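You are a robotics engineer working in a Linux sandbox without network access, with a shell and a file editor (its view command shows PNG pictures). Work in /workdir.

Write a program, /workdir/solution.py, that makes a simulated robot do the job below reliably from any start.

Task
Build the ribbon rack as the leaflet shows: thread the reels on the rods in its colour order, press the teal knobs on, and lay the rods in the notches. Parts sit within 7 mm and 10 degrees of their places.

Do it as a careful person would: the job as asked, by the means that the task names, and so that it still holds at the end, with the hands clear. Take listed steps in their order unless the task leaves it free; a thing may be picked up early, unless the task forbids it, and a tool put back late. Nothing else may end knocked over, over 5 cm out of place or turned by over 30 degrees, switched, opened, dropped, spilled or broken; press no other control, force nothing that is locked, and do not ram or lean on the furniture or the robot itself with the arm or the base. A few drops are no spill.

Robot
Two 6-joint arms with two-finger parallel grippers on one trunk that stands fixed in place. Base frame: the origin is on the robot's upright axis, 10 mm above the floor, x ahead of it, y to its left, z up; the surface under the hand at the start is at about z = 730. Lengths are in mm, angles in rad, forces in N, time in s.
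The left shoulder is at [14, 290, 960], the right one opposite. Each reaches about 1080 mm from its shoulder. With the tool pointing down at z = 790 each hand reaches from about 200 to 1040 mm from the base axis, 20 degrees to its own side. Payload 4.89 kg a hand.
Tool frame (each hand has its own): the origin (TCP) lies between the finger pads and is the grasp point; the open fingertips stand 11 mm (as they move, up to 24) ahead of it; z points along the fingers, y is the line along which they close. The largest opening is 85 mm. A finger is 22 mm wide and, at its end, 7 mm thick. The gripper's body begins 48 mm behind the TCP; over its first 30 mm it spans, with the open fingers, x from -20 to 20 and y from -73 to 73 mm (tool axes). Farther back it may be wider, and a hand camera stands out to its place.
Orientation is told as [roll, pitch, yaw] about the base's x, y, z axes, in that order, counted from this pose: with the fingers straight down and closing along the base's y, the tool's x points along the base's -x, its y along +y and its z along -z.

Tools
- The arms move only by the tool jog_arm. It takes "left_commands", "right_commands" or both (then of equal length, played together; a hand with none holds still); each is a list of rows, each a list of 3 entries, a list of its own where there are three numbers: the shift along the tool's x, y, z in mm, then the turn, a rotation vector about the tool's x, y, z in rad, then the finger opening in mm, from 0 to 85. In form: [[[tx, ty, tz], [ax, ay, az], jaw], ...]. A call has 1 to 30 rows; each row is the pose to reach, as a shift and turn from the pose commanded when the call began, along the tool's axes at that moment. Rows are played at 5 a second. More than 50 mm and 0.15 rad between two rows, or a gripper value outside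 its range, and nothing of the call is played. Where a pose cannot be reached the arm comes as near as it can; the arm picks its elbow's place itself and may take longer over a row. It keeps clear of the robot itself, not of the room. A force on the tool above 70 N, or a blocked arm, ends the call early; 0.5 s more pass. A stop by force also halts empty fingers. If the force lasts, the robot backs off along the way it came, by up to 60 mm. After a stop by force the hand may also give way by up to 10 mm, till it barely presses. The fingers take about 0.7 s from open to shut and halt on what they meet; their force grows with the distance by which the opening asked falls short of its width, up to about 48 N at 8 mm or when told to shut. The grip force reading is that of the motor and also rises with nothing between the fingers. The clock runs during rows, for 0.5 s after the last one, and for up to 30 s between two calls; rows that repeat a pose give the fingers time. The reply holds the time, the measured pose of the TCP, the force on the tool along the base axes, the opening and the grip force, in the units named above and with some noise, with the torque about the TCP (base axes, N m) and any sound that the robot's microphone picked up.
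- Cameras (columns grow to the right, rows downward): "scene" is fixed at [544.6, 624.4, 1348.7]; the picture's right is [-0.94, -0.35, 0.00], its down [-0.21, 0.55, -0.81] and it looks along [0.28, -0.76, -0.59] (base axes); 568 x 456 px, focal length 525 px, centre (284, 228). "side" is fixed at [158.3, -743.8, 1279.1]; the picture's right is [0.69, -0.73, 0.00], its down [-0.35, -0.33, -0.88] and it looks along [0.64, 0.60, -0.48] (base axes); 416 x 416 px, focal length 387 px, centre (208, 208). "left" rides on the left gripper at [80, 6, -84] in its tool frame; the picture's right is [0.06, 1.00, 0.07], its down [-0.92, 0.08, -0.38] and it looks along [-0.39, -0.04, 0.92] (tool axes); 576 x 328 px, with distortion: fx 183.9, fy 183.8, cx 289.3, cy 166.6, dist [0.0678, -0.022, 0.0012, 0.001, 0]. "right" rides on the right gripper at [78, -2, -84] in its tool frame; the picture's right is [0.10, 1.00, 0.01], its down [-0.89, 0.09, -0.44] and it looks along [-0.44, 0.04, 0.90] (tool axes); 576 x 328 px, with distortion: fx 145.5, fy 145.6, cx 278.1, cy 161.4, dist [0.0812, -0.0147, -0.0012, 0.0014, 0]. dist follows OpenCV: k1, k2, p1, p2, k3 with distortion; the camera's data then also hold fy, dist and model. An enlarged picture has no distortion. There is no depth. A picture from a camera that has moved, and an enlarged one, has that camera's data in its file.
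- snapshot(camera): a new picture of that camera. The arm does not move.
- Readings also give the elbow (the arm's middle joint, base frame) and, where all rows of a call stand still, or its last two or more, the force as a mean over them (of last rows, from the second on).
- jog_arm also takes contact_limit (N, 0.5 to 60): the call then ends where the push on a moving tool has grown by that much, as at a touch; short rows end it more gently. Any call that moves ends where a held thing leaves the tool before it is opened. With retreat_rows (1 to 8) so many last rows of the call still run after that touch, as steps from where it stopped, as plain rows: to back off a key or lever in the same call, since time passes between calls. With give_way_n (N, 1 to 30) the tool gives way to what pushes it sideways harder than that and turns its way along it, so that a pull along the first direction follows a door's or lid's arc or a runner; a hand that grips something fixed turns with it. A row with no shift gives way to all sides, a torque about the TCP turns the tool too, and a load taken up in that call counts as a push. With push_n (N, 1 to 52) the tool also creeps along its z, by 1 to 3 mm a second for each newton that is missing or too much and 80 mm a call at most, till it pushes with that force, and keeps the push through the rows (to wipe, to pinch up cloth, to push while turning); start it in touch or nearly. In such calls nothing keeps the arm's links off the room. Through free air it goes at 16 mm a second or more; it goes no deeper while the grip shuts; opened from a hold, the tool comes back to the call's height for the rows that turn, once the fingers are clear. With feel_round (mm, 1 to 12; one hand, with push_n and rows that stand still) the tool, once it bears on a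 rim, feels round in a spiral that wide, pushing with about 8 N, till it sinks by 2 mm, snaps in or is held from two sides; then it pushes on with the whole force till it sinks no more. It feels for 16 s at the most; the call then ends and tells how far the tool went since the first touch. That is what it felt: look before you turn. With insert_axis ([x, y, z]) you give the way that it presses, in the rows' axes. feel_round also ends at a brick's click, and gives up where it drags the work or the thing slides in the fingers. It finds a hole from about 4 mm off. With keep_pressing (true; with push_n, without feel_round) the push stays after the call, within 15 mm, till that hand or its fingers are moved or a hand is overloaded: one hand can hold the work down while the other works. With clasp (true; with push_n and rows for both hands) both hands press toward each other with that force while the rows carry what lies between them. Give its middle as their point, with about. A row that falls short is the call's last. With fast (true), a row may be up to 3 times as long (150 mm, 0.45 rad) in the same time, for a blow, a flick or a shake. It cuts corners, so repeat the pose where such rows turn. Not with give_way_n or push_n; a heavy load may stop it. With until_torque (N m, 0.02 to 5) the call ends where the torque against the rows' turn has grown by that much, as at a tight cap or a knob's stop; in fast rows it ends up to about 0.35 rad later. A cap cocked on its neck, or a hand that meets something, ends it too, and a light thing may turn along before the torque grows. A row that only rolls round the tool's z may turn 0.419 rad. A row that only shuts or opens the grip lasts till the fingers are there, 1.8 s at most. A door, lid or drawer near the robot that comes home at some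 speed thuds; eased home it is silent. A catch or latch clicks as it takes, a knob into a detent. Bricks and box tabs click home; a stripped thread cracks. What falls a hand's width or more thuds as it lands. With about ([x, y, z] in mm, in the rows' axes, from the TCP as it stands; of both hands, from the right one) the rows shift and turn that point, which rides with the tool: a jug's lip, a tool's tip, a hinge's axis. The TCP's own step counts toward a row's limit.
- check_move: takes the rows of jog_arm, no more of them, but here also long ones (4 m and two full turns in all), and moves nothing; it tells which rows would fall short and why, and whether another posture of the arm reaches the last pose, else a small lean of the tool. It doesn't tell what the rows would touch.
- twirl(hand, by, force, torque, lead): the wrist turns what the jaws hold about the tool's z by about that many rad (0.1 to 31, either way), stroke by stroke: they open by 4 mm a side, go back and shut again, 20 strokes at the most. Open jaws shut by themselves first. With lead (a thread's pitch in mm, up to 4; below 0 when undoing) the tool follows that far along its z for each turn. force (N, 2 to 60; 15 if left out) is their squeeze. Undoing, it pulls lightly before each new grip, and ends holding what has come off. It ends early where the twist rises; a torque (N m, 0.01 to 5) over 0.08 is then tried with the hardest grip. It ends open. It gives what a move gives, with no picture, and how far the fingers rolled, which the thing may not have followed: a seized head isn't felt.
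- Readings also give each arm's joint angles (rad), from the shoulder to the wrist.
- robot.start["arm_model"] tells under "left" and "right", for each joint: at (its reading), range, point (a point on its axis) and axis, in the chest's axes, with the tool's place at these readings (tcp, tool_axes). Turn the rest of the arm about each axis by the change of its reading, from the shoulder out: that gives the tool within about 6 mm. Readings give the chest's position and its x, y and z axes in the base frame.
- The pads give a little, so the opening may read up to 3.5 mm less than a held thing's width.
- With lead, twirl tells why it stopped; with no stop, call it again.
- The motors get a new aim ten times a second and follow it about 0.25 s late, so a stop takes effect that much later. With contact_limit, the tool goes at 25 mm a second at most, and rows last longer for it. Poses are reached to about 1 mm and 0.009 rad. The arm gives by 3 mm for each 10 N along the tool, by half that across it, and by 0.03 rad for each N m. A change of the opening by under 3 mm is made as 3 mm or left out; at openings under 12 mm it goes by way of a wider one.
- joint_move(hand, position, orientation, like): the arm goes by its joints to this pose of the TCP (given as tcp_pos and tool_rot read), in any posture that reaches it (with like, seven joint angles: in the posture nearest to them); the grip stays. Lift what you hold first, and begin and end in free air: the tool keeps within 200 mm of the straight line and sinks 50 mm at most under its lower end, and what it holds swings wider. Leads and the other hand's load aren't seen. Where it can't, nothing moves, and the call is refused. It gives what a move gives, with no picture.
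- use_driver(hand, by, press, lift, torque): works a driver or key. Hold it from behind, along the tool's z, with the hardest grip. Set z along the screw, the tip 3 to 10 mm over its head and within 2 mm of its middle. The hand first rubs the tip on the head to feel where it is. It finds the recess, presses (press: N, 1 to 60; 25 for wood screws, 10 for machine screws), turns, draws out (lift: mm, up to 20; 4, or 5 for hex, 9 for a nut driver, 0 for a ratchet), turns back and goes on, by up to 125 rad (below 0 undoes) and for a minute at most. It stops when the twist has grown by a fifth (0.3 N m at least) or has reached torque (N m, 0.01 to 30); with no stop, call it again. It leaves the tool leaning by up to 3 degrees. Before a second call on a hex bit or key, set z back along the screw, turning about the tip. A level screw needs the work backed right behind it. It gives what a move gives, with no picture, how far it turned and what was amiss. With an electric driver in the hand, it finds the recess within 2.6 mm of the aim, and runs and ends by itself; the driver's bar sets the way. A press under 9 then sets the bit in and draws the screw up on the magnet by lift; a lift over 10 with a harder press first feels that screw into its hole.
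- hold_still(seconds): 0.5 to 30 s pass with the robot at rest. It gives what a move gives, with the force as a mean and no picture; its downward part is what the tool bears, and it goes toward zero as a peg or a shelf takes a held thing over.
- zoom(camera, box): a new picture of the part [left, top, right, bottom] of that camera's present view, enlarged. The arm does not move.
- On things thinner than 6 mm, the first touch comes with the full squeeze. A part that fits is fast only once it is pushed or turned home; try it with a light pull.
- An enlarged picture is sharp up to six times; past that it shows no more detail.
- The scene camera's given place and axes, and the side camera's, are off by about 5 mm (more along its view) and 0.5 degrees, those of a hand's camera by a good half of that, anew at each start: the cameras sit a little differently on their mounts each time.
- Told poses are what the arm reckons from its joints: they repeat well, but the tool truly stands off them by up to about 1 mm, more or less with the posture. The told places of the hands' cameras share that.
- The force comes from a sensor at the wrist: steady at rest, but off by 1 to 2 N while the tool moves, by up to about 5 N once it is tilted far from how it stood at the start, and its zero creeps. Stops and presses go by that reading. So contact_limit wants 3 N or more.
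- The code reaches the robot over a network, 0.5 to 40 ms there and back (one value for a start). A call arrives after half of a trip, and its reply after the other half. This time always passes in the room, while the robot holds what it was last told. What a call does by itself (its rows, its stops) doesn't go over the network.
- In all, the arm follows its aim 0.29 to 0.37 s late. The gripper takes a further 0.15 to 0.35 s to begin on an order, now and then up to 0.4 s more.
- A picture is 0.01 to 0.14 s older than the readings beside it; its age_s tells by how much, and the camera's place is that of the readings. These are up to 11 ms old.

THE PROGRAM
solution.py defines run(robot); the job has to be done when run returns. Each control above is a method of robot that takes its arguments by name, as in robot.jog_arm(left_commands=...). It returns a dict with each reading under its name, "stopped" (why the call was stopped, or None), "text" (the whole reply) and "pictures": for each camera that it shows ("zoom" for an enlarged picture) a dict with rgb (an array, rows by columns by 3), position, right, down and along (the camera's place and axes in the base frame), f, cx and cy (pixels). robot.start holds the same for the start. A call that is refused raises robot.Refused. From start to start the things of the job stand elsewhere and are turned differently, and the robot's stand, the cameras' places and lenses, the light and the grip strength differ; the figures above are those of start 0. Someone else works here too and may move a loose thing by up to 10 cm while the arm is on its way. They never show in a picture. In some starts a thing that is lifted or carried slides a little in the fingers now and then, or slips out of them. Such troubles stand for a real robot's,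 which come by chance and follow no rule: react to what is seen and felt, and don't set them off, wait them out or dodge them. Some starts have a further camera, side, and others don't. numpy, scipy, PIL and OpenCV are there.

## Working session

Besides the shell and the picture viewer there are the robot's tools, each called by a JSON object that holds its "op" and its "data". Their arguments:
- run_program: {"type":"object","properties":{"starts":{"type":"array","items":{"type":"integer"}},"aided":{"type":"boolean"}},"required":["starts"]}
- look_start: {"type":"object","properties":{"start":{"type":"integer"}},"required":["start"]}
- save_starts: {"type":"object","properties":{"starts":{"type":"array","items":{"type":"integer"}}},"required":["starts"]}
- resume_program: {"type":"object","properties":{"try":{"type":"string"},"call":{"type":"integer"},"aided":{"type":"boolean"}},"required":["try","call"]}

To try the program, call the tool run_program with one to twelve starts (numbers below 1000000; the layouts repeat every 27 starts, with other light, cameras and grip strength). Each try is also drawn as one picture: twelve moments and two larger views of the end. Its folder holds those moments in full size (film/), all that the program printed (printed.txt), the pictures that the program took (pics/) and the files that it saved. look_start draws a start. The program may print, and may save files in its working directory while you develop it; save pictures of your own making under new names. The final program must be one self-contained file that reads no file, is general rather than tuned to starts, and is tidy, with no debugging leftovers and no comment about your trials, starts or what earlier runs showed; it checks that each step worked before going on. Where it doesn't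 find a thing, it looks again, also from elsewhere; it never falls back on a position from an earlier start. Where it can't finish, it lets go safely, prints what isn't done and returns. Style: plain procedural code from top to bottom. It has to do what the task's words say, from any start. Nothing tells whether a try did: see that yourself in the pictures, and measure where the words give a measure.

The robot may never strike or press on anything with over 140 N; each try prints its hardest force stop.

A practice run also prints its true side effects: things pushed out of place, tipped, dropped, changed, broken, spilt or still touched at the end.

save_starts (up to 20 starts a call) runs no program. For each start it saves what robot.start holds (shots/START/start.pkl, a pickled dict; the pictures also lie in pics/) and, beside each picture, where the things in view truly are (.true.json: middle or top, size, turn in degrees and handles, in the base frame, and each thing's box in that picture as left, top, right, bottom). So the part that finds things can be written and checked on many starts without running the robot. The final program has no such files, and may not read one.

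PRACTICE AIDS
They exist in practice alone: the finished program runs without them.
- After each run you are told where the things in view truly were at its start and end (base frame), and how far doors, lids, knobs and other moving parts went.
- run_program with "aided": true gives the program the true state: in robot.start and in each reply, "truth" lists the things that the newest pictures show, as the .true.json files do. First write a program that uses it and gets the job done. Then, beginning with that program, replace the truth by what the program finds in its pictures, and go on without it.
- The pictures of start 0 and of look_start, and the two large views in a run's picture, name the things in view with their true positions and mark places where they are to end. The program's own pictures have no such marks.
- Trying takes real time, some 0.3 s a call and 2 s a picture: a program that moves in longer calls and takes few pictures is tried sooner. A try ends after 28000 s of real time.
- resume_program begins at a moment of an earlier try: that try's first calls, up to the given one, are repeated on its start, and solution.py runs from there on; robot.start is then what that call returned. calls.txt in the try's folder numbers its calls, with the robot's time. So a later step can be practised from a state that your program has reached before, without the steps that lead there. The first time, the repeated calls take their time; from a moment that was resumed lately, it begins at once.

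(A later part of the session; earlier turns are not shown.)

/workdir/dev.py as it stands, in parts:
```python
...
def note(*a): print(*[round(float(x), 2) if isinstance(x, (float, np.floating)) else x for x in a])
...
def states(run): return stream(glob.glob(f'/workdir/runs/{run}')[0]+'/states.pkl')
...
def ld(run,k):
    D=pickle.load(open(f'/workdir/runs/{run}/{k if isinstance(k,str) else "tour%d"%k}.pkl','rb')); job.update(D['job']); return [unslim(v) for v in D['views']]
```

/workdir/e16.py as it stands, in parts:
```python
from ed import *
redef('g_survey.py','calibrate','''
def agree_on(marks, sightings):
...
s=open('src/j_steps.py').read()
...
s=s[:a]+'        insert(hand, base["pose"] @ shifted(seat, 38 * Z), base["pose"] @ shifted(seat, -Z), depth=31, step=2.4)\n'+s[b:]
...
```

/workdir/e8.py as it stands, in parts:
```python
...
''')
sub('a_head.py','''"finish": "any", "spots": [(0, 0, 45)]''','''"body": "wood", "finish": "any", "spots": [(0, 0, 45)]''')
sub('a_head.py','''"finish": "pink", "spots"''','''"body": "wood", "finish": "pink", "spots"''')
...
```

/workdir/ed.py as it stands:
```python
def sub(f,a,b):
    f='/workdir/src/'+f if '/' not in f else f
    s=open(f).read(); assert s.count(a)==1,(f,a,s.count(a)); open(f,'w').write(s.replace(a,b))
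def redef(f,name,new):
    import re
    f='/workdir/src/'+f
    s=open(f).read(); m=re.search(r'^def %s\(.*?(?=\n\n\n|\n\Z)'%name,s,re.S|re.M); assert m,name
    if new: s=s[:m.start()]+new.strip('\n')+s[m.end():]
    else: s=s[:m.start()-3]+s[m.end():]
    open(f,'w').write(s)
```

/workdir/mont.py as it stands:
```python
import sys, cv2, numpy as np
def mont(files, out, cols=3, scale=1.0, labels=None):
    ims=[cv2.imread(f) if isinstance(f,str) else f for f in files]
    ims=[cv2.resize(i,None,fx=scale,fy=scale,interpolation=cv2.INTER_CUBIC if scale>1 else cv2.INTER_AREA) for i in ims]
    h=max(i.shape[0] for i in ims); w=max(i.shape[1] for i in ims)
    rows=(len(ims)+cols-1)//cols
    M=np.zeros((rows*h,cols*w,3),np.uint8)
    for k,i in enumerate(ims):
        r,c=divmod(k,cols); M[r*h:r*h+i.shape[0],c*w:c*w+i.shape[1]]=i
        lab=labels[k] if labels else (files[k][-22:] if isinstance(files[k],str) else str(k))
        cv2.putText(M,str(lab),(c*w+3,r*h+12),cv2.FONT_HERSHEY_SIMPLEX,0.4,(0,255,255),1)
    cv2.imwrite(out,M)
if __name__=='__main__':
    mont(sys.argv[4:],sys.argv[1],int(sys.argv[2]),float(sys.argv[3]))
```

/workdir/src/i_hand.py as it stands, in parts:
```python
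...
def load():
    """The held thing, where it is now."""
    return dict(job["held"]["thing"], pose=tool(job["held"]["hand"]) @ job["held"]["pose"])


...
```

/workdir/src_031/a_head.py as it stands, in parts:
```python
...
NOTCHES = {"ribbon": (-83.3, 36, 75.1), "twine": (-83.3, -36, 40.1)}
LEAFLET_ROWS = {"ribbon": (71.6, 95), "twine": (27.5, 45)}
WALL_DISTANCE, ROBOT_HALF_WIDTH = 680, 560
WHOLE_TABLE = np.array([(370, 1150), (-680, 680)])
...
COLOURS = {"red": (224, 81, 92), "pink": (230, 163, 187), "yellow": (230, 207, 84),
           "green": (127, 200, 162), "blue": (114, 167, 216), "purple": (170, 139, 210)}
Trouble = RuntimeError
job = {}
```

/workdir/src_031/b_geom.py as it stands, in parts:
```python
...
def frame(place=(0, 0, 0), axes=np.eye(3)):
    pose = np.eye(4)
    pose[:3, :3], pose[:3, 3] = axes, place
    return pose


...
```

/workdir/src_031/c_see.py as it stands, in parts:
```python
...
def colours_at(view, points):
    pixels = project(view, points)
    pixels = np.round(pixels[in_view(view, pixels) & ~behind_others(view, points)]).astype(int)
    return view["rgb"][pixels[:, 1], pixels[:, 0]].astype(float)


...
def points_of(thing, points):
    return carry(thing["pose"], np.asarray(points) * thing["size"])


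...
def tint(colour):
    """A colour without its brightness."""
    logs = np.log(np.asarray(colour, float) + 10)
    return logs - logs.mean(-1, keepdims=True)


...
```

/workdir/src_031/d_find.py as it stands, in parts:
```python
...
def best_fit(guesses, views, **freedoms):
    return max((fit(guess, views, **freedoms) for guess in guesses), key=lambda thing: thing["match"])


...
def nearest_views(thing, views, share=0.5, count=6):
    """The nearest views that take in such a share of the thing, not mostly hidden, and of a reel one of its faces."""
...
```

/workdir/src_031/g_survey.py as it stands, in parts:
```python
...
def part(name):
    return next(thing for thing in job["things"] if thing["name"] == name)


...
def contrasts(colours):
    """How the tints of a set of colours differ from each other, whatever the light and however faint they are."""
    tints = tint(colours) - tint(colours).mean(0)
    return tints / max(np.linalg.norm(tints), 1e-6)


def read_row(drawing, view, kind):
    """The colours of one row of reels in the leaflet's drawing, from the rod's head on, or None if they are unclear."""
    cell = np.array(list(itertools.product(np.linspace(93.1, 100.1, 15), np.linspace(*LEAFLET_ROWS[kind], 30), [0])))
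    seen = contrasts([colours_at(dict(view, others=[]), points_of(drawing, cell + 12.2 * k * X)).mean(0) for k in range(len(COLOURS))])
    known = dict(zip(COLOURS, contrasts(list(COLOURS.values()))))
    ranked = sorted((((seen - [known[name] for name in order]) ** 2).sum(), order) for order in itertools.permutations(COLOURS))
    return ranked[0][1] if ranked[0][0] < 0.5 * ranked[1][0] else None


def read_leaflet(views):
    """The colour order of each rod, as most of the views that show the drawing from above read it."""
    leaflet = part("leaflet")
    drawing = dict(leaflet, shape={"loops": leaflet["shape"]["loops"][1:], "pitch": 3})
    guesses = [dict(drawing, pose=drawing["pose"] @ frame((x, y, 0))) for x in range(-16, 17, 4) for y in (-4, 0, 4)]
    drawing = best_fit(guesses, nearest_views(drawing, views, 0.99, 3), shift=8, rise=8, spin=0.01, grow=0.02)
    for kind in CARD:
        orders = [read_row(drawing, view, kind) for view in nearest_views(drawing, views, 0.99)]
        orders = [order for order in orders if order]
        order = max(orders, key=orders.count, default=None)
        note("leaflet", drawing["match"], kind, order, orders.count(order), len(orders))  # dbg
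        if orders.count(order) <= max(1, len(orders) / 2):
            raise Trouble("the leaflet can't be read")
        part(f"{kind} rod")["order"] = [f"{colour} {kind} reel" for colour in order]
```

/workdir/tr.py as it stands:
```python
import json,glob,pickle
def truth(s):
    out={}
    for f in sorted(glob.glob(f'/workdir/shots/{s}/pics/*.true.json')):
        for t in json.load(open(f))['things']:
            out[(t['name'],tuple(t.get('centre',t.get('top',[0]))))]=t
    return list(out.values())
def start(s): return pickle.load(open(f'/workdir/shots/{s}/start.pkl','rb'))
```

View /workdir/v/a.png

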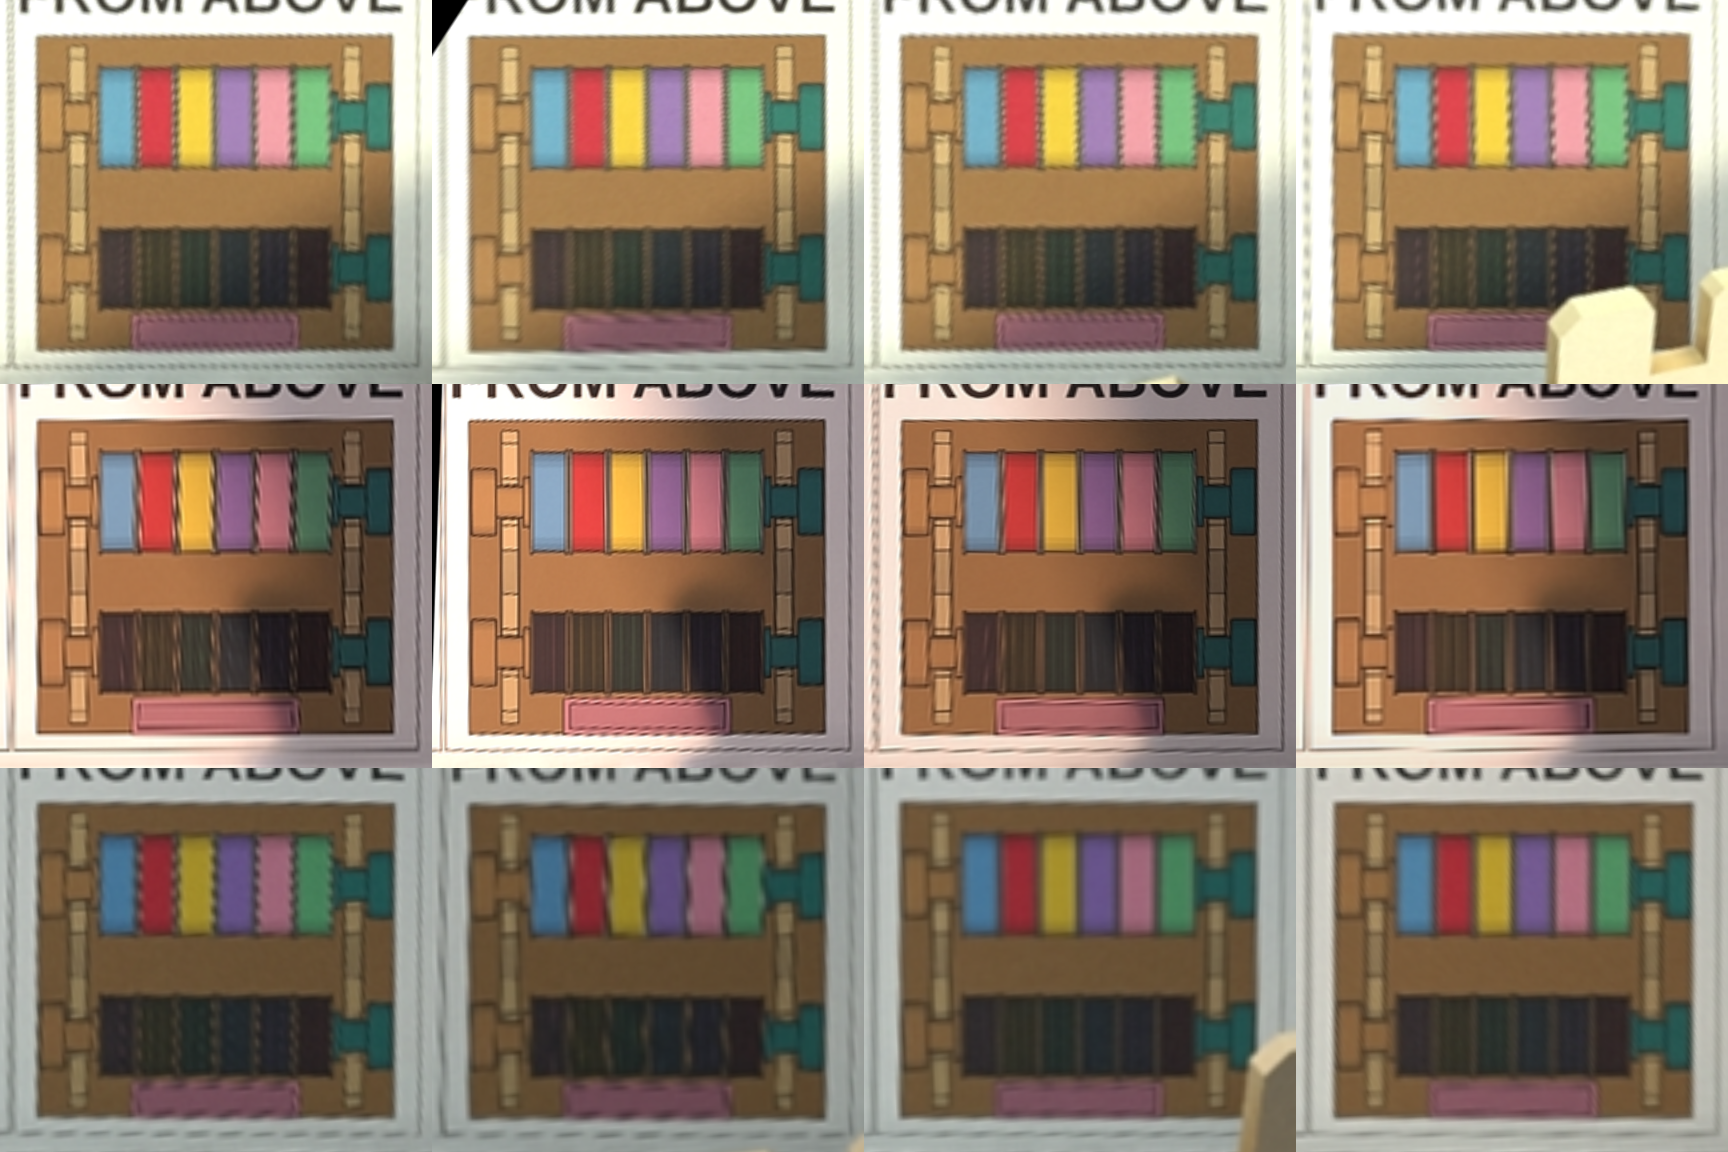

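View /workdir/v/b.png

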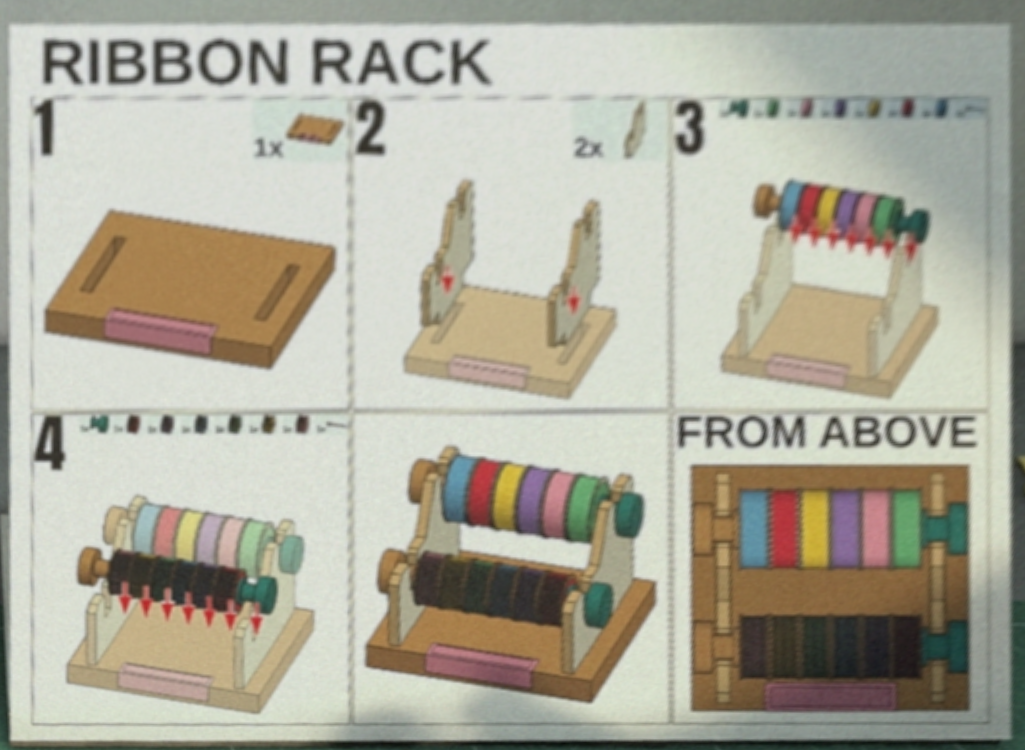

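```bash
cd /workdir && cat > t.py <<'EOF'
from dev import *
def cellmean(im,x0,x1,y0,y1): return im[int((120-y1)*4):int((120-y0)*4),int((x0-60)*4):int((x1-60)*4)].reshape(-1,3).mean(0)
TRUE={'twine':('pink','yellow','green','blue','purple','red'),'ribbon':('blue','red','yellow','purple','pink','green')}
def con(t):
    t=t-t.mean(0); return t/np.linalg.norm(t)
P=list(itertools.permutations(range(6))); names=list(COLOURS); PA=np.array(P)
def score(seen,known,kind):
    c=((seen[None]-known[PA])**2).sum((1,2)); tr=P.index(tuple(names.index(n) for n in TRUE[kind]))
    return c[tr]/np.delete(c,tr).min()
K=np.array(list(COLOURS.values()),float)
allseen=[]
for f in sorted(glob.glob('v/lf_*.pkl')):
    o,w=pickle.load(open(f,'rb')); res=[]
    for im in o:
        def row(y0,y1): return np.array([cellmean(im,93.1+12.2*k,100.1+12.2*k,y0,y1) for k in range(6)])
        a=row(27.5,45); b=row(37,46); ref=row(51,55)
        r=[score(con(tint(a)),con(tint(K)),'twine'),score(con(tint(a)),con(tint(K+1000)),'twine'),
           score(con(tint(b)-tint(ref)),con(tint(K)),'twine'),score(con(tint(b)-tint(ref)),con(tint(K+1000)),'twine'),
           score(con(tint(a)-tint(ref)),con(tint(K+1000)),'twine'),
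           score(con(tint(row(71.6,95))),con(tint(K)),'ribbon'),score(con(tint(row(71,80))-tint(row(61,65))),con(tint(K)),'ribbon')]
        res.append(r); allseen.append(b/ref*np.array([170,120,65]))
    print(f[5:-4],np.median(res,0),np.max(res,0))
print(np.median(allseen,0))
EOF
python t.py
```

```text
030_start51 [0.23 0.14 0.28 0.18 0.16 0.01 0.01] [0.31 0.2  0.39 0.27 0.27 0.01 0.01]
030_start52 [0.2  0.12 0.22 0.13 0.13 0.03 0.03] [0.28 0.19 0.29 0.21 0.17 0.03 0.03]
030_start53 [0.2  0.13 0.26 0.18 0.21 0.03 0.03] [0.29 0.21 0.38 0.3  0.26 0.03 0.04]
030_start54 [0.17 0.1  0.3  0.26 0.22 0.11 0.1 ] [0.46 0.41 0.84 0.88 0.85 0.12 0.12]
030_start55 [0.19 0.1  0.22 0.13 0.12 0.02 0.02] [0.21 0.11 0.3  0.19 0.15 0.03 0.03]
030_start56 [0.21 0.12 0.25 0.15 0.14 0.05 0.05] [0.21 0.12 0.32 0.24 0.25 0.05 0.05]
030_start57 [0.17 0.07 0.17 0.09 0.08 0.02 0.02] [0.18 0.08 0.23 0.15 0.13 0.02 0.03]
030_start58 [0.2  0.11 0.2  0.12 0.11 0.04 0.04] [0.22 0.12 0.27 0.18 0.13 0.04 0.04]
030_start59 [0.16 0.06 0.17 0.06 0.07 0.03 0.03] [0.18 0.09 0.22 0.11 0.1  0.03 0.04]
030_start60 [0.19 0.11 0.18 0.11 0.11 0.03 0.03] [0.22 0.15 0.23 0.17 0.17 0.03 0.04]
030_start61 [0.22 0.13 0.24 0.15 0.14 0.01 0.01] [0.24 0.15 0.27 0.17 0.15 0.01 0.01]
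030_start62 [0.19 0.1  0.19 0.09 0.1  0.05 0.05] [0.21 0.12 0.23 0.13 0.11 0.05 0.05]
037_start63 [0.24 0.15 0.28 0.19 0.18 0.01 0.02] [0.3  0.22 0.34 0.27 0.25 0.02 0.02]
037_start64 [0.16 0.09 0.19 0.14 0.14 0.01 0.02] [0.17 0.09 0.26 0.17 0.17 0.02 0.02]
037_start65 [0.2  0.11 0.24 0.13 0.11 0.03 0.03] [0.91 0.9  0.86 0.85 0.91 0.03 0.04]
037_start66 [0.24 0.15 0.25 0.15 0.14 0.06 0.07] [1.36 1.34 1.57 1.56 1.06 0.1  0.25]
037_start67 [0.2  0.14 0.26 0.21 0.18 0.02 0.03] [2.29 2.55 1.65 1.92 2.33 0.02 0.03]
037_start68 [0.19 0.11 0.21 0.13 0.1  0.02 0.02] [0.2  0.11 0.24 0.16 0.14 0.02 0.02]
037_start70 [0.2  0.14 0.27 0.21 0.16 0.1  0.1 ] [0.22 0.16 0.36 0.36 0.27 0.11 0.1 ]
037_start71 [0.18 0.1  0.21 0.13 0.13 0.03 0.03] [0.2  0.12 0.27 0.19 0.15 0.03 0.03]
037_start72 [0.16 0.06 0.17 0.09 0.08 0.01 0.01] [0.16 0.07 0.18 0.1  0.12 0.01 0.01]
037_start74 [0.18 0.1  0.19 0.11 0.1  0.02 0.02] [0.21 0.12 0.21 0.12 0.13 0.02 0.02]
037_start75 [0.39 0.27 0.22 0.13 0.13 0.07 0.07] [0.41 0.28 0.23 0.15 0.17 0.07 0.08]
038_start73 [0.2  0.12 0.23 0.17 0.14 0.06 0.06] [0.22 0.15 0.26 0.2  0.22 0.06 0.06]
038_start76 [0.14 0.05 0.18 0.08 0.06 0.02 0.02] [0.16 0.08 0.24 0.21 0.14 0.03 0.03]
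038_start77 [0.15 0.06 0.16 0.08 0.07 0.02 0.02] [0.18 0.1  0.22 0.13 0.09 0.02 0.02]
038_start78 [0.21 0.12 0.32 0.23 0.21 0.02 0.02] [0.26 0.16 0.52 0.42 0.31 0.02 0.02]
038_start79 [0.22 0.15 0.22 0.15 0.14 0.02 0.02] [0.3  0.22 0.26 0.2  0.17 0.02 0.03]
038_start80 [0.23 0.14 0.25 0.16 0.15 0.04 0.04] [0.25 0.16 0.27 0.2  0.18 0.04 0.05]
038_start81 [0.21 0.11 0.24 0.19 0.15 0.03 0.03] [0.27 0.16 0.62 0.56 0.32 0.04 0.04]
038_start82 [0.18 0.1  0.18 0.1  0.09 0.04 0.04] [0.2  0.14 0.19 0.11 0.11 0.04 0.05]
038_start83 [0.18 0.1  0.26 0.18 0.14 0.04 0.03] [0.18 0.1  0.36 0.28 0.15 0.04 0.04]
038_start84 [1.16 1.27 0.76 0.74 0.99 0.03 0.04] [1.28 1.42 1.2  1.28 1.28 0.04 0.04]
038_start85 [0.15 0.06 0.16 0.07 0.06 0.02 0.03] [0.17 0.08 0.17 0.09 0.08 0.03 0.03]
038_start86 [2.25 2.24 0.49 0.39 0.37 0.08 0.02] [2.36 2.37 0.62 0.52 0.48 0.09 0.04]
[[72.86 58.77 49.  ]
 [74.05 64.49 42.94]
 [59.55 62.87 46.53]
 [58.84 59.26 51.67]
 [62.77 55.9  50.23]
 [69.36 51.91 42.3 ]]
```

```bash
cd /workdir && cat > t2.py <<'EOF'
import pickle,cv2,numpy as np
rows=[]
for run in ('038_start84','038_start86','038_start85'):
    o,w=pickle.load(open(f'v/lf_{run}.pkl','rb'))
    m=np.median(o,0)[230:470,80:480]
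    a=cv2.resize(np.clip(m*2.6,0,255).astype(np.uint8),None,fx=1.5,fy=1.5)
    b=cv2.resize(np.clip(w[400:700,20:680]*2.6,0,255).astype(np.uint8),(792,360))
    rows.append(np.hstack([a,b]))
cv2.imwrite('v/a.png',np.vstack(rows)[:,:,::-1])
EOF
python t2.py
```

```text
(no output)
```

View /workdir/v/a.png

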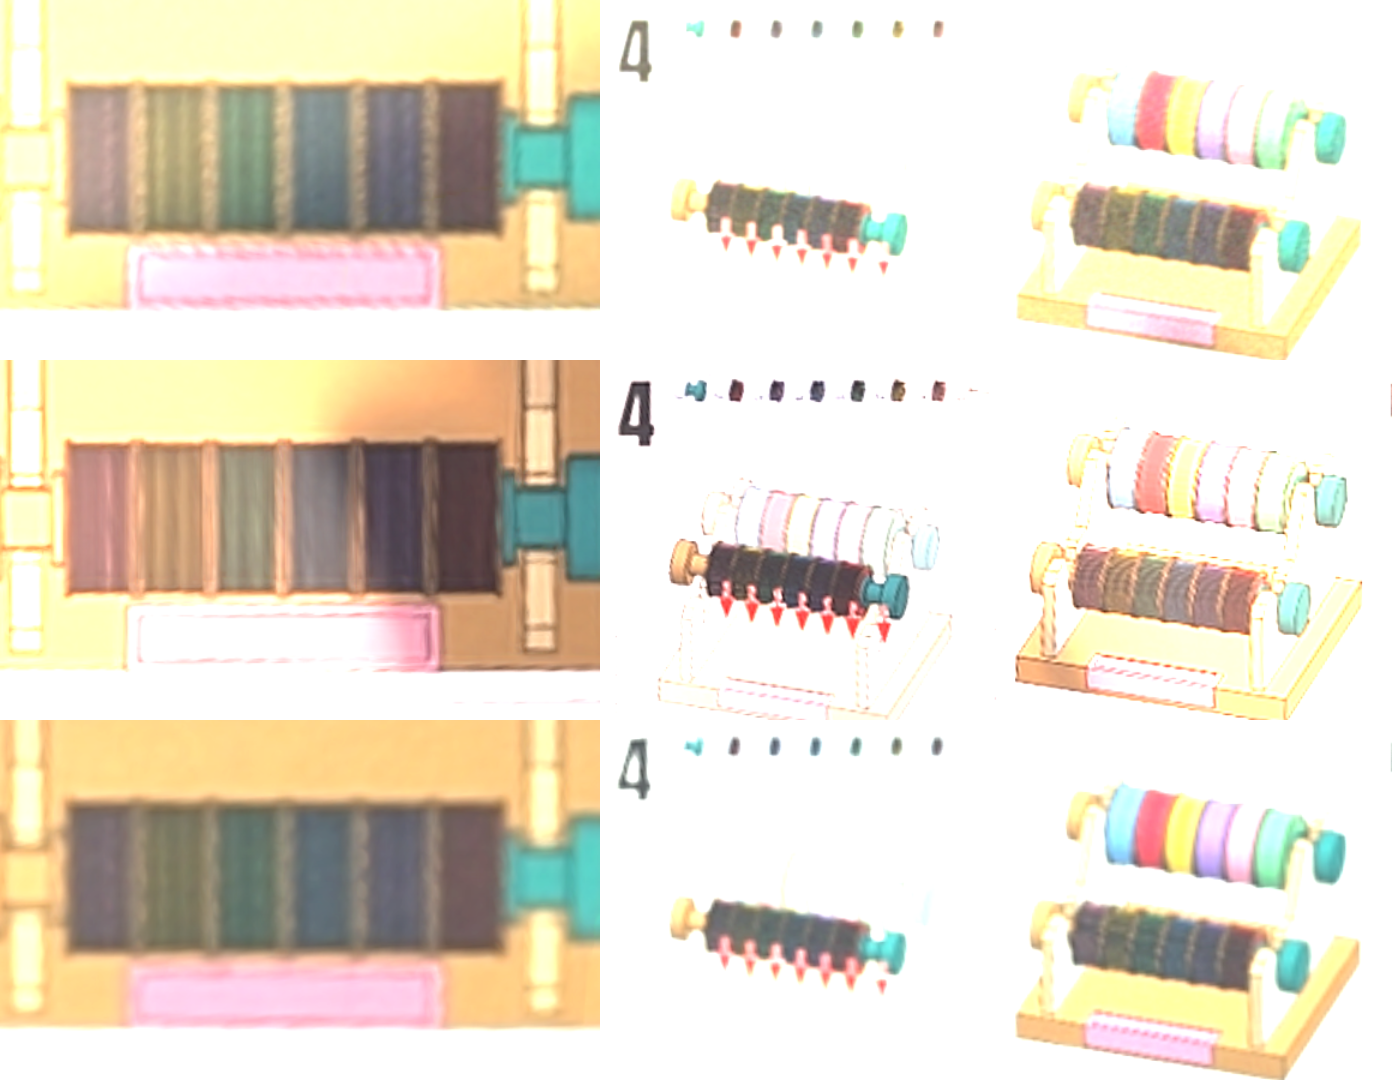

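```bash
cd /workdir && cat > t2.py <<'EOF'
import pickle,cv2,numpy as np,glob
W={f[5:-4]:pickle.load(open(f,'rb'))[1] for f in sorted(glob.glob('v/lf_*.pkl'))}
g=lambda w: np.log(w.astype(np.float32).mean(2)+10)
ref=g(W['038_start85']); acc={}
for name,(u0,u1,v0,v1) in dict(p5=(370,630,440,640),p4=(70,310,490,630)).items():
    offs=[];ims=[]
    for r,w in W.items():
        m=cv2.matchTemplate(g(w)[v0-30:v1+30,u0-30:u1+30],ref[v0:v1,u0:u1],cv2.TM_CCOEFF_NORMED); j,i=np.unravel_index(m.argmax(),m.shape)
        offs.append((i-30,j-30,round(float(m.max()),2))); ims.append(w[v0+j-30:v1+j-30,u0+i-30:u1+i-30])
    offs=np.array(offs); print(name,np.median(offs,0),(offs[:,:2].std(0)*.4).round(1),offs.min(0),offs.max(0))
    im=cv2.resize(np.clip(np.median(ims,0)*1.8,0,255).astype(np.uint8),None,fx=3,fy=3,interpolation=cv2.INTER_CUBIC)[:,:,::-1].copy()
    md=np.median(offs,0)
    for x in range(-200,200,10):
        u=int(((x+205)/.4-u0-md[0]+.5)*3)
        if 0<u<im.shape[1]: im[::4,u]=(255,0,0); cv2.putText(im,str(x),(u,12),0,.4,(0,0,0))
    for y in range(0,200,10):
        v=int(((295-y)/.4-v0-md[1]+.5)*3)
        if 0<v<im.shape[0]: im[v,::4]=(255,0,0); cv2.putText(im,str(y),(0,v),0,.4,(0,0,0))
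    acc[name]=cv2.copyMakeBorder(im,0,600-im.shape[0],0,0,0)
cv2.imwrite('v/a.png',np.hstack(list(acc.values())))
EOF
python t2.py
```

```text
p5 [1.   1.   0.99] [0.4 0.7] [-2.   -5.    0.95] [3. 5. 1.]
p4 [1.   2.   0.99] [0.7 0.8] [-4.   -5.    0.91] [4. 5. 1.]
```

View /workdir/v/a.png

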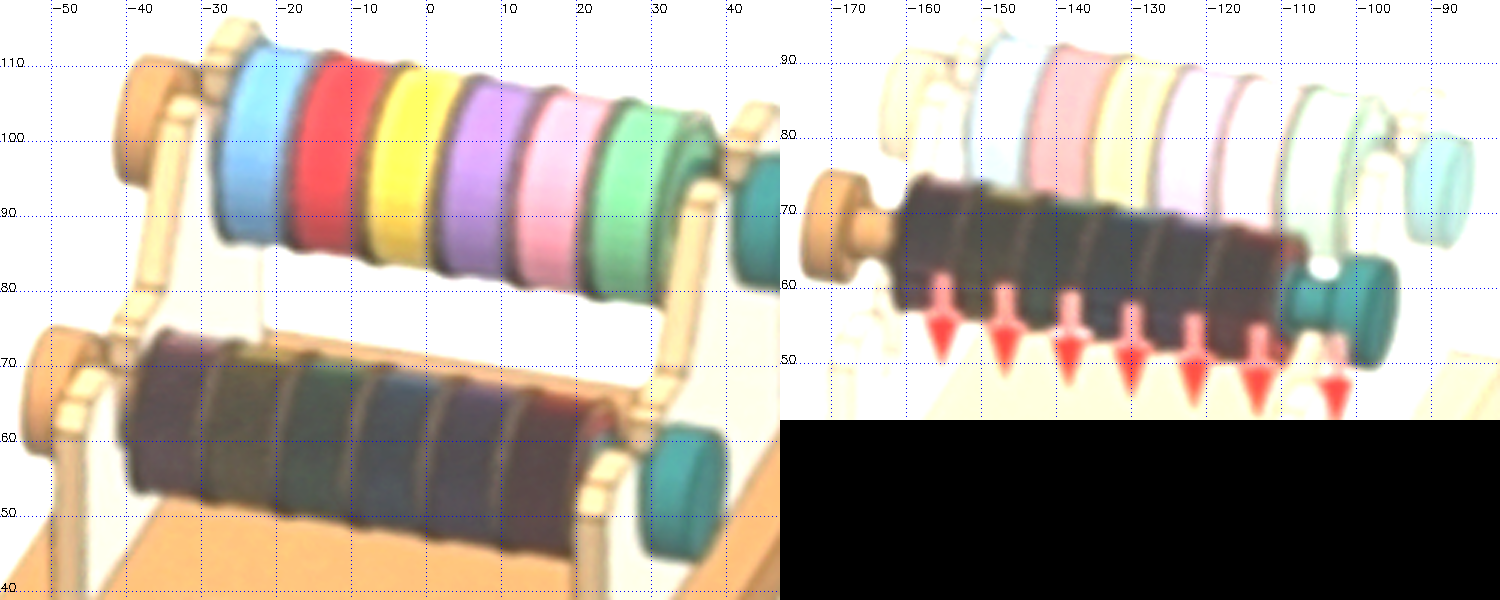

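```bash
cd /workdir && cp -r src src_038 && cat > e19.py <<'EOF'
from ed import *
sub('a_head.py','''LEAFLET_ROWS = {"ribbon": (71.6, 95), "twine": (27.5, 45)}
''','''# Where the leaflet draws each rod: the middle of the first reel, the step to the next and half a reel's height.
LEAFLET_ROWS = {"ribbon": [((96.6, 83.3, 0), (12.2, 0, 0), 11.5), ((-23, 99, 0), (9.9, -1.55, 0), 9)],
                "twine": [((96.6, 36.3, 0), (12.2, 0, 0), 9), ((-34.8, 64, 0), (9.9, -1.55, 0), 7.5),
                          ((-156.6, 67.7, 0), (8.4, -1.3, 0), 3.7)]}
''')
redef('g_survey.py','read_row','''
def row_misfits(leaflet, views, orders, first, step, half):
    """How badly each order of colours fits one drawing of a rod, on a logarithmic scale."""
    cell = np.array([first + u * np.array(step) + v * Y for u in np.linspace(-0.25, 0.25, 15) for v in np.linspace(-half, half, 30)])
    cells = [cell + k * np.array(step) for k in range(len(COLOURS))]
    known = np.array([contrasts([np.add(COLOURS[name], 300) for name in order]) for order in orders])
    misfits = []
    for view in nearest_views(dict(leaflet, shape={"outline": np.vstack(cells)[::37]}), views, 0.99):
        seen = [colours_at(view, points_of(leaflet, cell)) for cell in cells]
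        if min(map(len, seen)) > len(cell) / 2:
            misfits.append(((contrasts([np.mean(colours, axis=0) for colours in seen]) - known) ** 2).sum((1, 2)))
    return np.log(np.median(misfits, axis=0) + 0.01) if misfits else np.zeros(len(orders))
''')
redef('g_survey.py','read_leaflet','''
def read_leaflet(views):
    """The colour order of each rod that best fits all its drawings, which are found by the one from above."""
    leaflet = part("leaflet")
    drawing = dict(leaflet, shape={"loops": leaflet["shape"]["loops"][1:], "pitch": 3})
    guesses = [dict(drawing, pose=drawing["pose"] @ frame((x, y, 0))) for x in range(-16, 17, 4) for y in (-4, 0, 4)]
    drawing = best_fit(guesses, nearest_views(drawing, views, 0.99, 3), shift=8, rise=8, spin=0.01, grow=0.02)
    orders = list(itertools.permutations(COLOURS))
    for kind, rows in LEAFLET_ROWS.items():
        misfits = sum(row_misfits(drawing, views, orders, *row) for row in rows)
        best, second = np.argsort(misfits)[:2]
        note("leaflet", drawing["match"], kind, orders[best], misfits[best], misfits[second] - misfits[best])  # dbg
        if misfits[best] > -2 or misfits[second] - misfits[best] < 0.6:
            raise Trouble("the leaflet can't be read")
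        part(f"{kind} rod")["order"] = [f"{colour} {kind} reel" for colour in orders[best]]
''')
EOF
python e19.py && cat > lf2.py <<'EOF'
from dev import *
import dev
N=[]
dev.note=lambda *a: N.append(a)
TRUE={'twine':('pink','yellow','green','blue','purple','red'),'ribbon':('blue','red','yellow','purple','pink','green')}
rm=dev.row_misfits; R=[]
def spy(l,v,orders,*row):
    m=rm(l,v,orders,*row); k=[k for k in LEAFLET_ROWS if row in LEAFLET_ROWS[k]][0]; i=orders.index(TRUE[k]); R.append(np.delete(m,i).min()-m[i]); return m
dev.row_misfits=spy
for run in sys.argv[1:]:
    S=[s for s in states(run) if s['left']==21]
    if S: S=S[0]; V=ld(run,S['tours']); job.update(S)
    else: S=states(run)[1]; V=ld(run,1); job.update(S)
    N.clear(); R.clear()
    try: read_leaflet(V)
    except Trouble as e: print(e)
    print(run,[(n[3]==TRUE[n[2]],round(float(n[4]),1),round(float(n[5]),1)) for n in N],np.array(R).round(1),flush=True)
EOF
(python lf2.py 038_start84 038_start86 038_start7{3,6,7,8,9} 038_start8{0,1,2,3,5} 030_start5{1,2,3,4,5,6} > v/lf1.txt 2>&1 &) ; python lf2.py 037_start6{3,4,5,6,7,8} 037_start7{0,1,2,4,5} 030_start5{7,8,9} 030_start6{0,1,2} ; sleep 15; cat v/lf1.txt
```

```text
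037_start63 [(True, -9.0, 5.5), (True, -9.0, 4.1)] [2.7 2.8 1.5 1.1 1.5]
037_start64 [(True, -8.9, 5.3), (True, -9.8, 5.0)] [2.6 2.7 1.9 1.5 1.6]
037_start65 [(True, -8.9, 5.4), (True, -8.8, 3.5)] [2.6 2.7 1.8 1.2 0.5]
037_start66 [(True, -8.0, 4.6), (True, -8.9, 4.1)] [2.2 2.4 1.6 1.5 1. ]
037_start67 [(True, -8.9, 5.4), (True, -9.4, 4.8)] [2.7 2.7 1.8 1.4 1.6]
037_start68 [(True, -8.6, 5.0), (True, -9.8, 5.2)] [2.4 2.6 1.8 1.8 1.5]
037_start70 [(True, -7.3, 3.9), (True, -8.7, 3.8)] [1.9 2.  1.7 1.4 0.7]
037_start71 [(True, -8.4, 4.8), (True, -9.8, 5.1)] [2.3 2.5 1.8 1.5 1.7]
037_start72 [(True, -9.0, 5.4), (True, -9.8, 5.5)] [2.6 2.8 2.1 1.9 1.2]
037_start74 [(True, -8.8, 5.3), (True, -9.3, 4.3)] [2.6 2.7 1.9 1.3 1.2]
037_start75 [(True, -8.3, 4.8), (True, -7.7, 3.6)] [2.3 2.5 1.2 0.7 0.8]
030_start57 [(True, -9.0, 5.4), (True, -9.7, 4.9)] [2.7 2.8 2.  1.5 1.5]
030_start58 [(True, -8.6, 5.0), (True, -9.3, 4.3)] [2.4 2.6 1.8 1.7 0.8]
030_start59 [(True, -9.0, 5.6), (True, -9.4, 4.4)] [2.8 2.8 2.2 1.4 0.7]
030_start60 [(True, -8.6, 5.1), (True, -9.7, 5.1)] [2.5 2.6 1.9 1.6 1.6]
030_start61 [(True, -9.0, 5.5), (True, -9.0, 3.6)] [2.6 2.8 1.7 1.3 0.6]
030_start62 [(True, -8.0, 4.4), (True, -9.8, 5.0)] [2.1 2.3 1.9 1.6 1.6]
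038_start84 [(True, -8.1, 4.5), (True, -7.5, 1.8)] [ 2.2  2.4 -0.2  1.5  0.5]
038_start86 [(True, -8.2, 4.6), (True, -7.4, 3.2)] [ 1.9  2.6 -0.8  1.9  1.6]
038_start73 [(True, -8.1, 4.7), (True, -8.7, 4.0)] [2.3 2.4 1.8 1.3 0.9]
038_start76 [(True, -9.0, 5.6), (True, -9.0, 3.6)] [2.7 2.8 2.3 0.7 0.6]
038_start77 [(True, -8.8, 5.3), (True, -10.3, 5.8)] [2.6 2.7 2.  1.7 1.9]
038_start78 [(True, -9.1, 5.6), (True, -9.3, 4.6)] [2.8 2.8 1.7 1.6 1.2]
038_start79 [(True, -8.9, 5.4), (True, -8.5, 3.5)] [2.6 2.8 1.5 1.  1. ]
038_start80 [(True, -8.5, 4.9), (True, -9.5, 4.7)] [2.4 2.5 1.6 1.3 1.8]
038_start81 [(True, -8.5, 5.1), (True, -7.9, 3.0)] [2.5 2.6 1.8 1.2 0. ]
038_start82 [(True, -8.2, 4.7), (True, -9.1, 4.5)] [2.3 2.5 1.9 1.5 1.2]
038_start83 [(True, -8.7, 5.2), (True, -9.2, 4.4)] [2.6 2.7 1.9 1.4 1.1]
038_start85 [(True, -8.5, 5.0), (True, -9.4, 4.3)] [2.4 2.6 2.1 1.4 0.8]
030_start51 [(True, -8.9, 5.3), (True, -9.1, 4.2)] [2.6 2.8 1.6 1.6 1. ]
030_start52 [(True, -8.4, 4.9), (True, -8.8, 3.8)] [2.3 2.5 1.7 1.3 0.8]
030_start53 [(True, -9.0, 5.6), (True, -8.7, 3.7)] [2.8 2.8 1.7 1.1 0.9]
030_start54 [(True, -7.2, 3.7), (True, -8.4, 3.3)] [1.8 2.  1.9 1.1 0.2]
030_start55 [(True, -8.7, 5.1), (True, -8.8, 3.9)] [2.4 2.6 1.8 1.2 0.9]
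030_start56 [(True, -8.4, 5.0), (True, -8.5, 3.5)] [2.4 2.5 1.8 1.5 0.2]
```

```bash
cd /workdir && sed -i 's/misfits\[best\] > -2 or/misfits[best] > -2.5 or/' src/g_survey.py && ./build.sh; grep -H "slipped out" runs/0{13,19,24,25,27,28,29,30,31,37,38}_*/log.txt | cut -c6-120; cat st.py
```

```text
1797 solution.py
013_start12/log.txt: 582.7 TROUBLE the purple twine reel slipped out of the fingers
019_start24/log.txt: 493.4 TROUBLE the purple twine reel slipped out of the fingers
019_start25/log.txt: 602.0 TROUBLE the pink ribbon reel slipped out of the fingers
019_start8/log.txt: 146.7 TROUBLE the first side slipped out of the fingers
019_start8/log.txt: 307.1 TROUBLE the yellow ribbon reel slipped out of the fingers
024_start25/log.txt: 189.7 TROUBLE the first side slipped out of the fingers
024_start42/log.txt: 112.9 TROUBLE the second side slipped out of the fingers
024_start49/log.txt: 493.9 TROUBLE the blue twine reel slipped out of the fingers
025_start35/log.txt:  90.5 TROUBLE the ribbon rod slipped out of the fingers
027_start42/log.txt: 380.6 TROUBLE the pink ribbon reel slipped out of the fingers
028_start45/log.txt: 505.9 TROUBLE the blue twine reel slipped out of the fingers
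030_start52/log.txt: 125.1 TROUBLE the twine rod slipped out of the fingers
030_start56/log.txt: 617.2 TROUBLE the red twine reel slipped out of the fingers
030_start60/log.txt: 663.2 TROUBLE the first knob slipped out of the fingers
031_start55/log.txt: 413.0 TROUBLE the pink twine reel slipped out of the fingers
037_start71/log.txt: 274.2 TROUBLE the yellow ribbon reel slipped out of the fingers
037_start71/log.txt: 342.1 TROUBLE the purple ribbon reel slipped out of the fingers
037_start71/log.txt: 714.6 TROUBLE the second knob slipped out of the fingers
037_start73/log.txt: 655.0 TROUBLE the ribbon rod slipped out of the fingers
037_start73/log.txt: 742.1 TROUBLE the twine rod slipped out of the fingers
037_start74/log.txt: 494.4 TROUBLE the blue twine reel slipped out of the fingers
038_start77/log.txt:  89.8 TROUBLE the ribbon rod slipped out of the fingers
038_start83/log.txt: 483.6 TROUBLE the yellow twine reel slipped out of the fingers
import sys,re,glob,collections
for d in sorted(glob.glob(f'/workdir/runs/{sys.argv[1]}')):
    M=collections.defaultdict(list); extra=[]
    for line in open(d+'/log.txt'):
        m=re.match(r'\s*([\d.]+)\s+(place|load) (?:\w+ )*?(base|side|rod|reel|knob) ([\d.]+)',line)
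        if m: M[m[2][0]+'.'+m[3]].append((float(m[4]),m[1]))
        elif re.search(r'TROUBLE|felt| in .*\] \[(?!0. 0. 0.).*\] \[|out of reach|press 52 F|passed its|blocked',line): extra.append(re.sub(r'\s+',' ',line)[:100])
    print(d.split('/')[-1],' '.join(f"{k}:"+','.join(f"{v}@{float(t):.1f}" for v,t in sorted(x)[:3] if v<float(sys.argv[2] if sys.argv[2:] else .68)) for k,x in M.items() if min(x)[0]<float(sys.argv[2] if sys.argv[2:] else .68)))
    for e in extra[:8]: print('   ',e)
```

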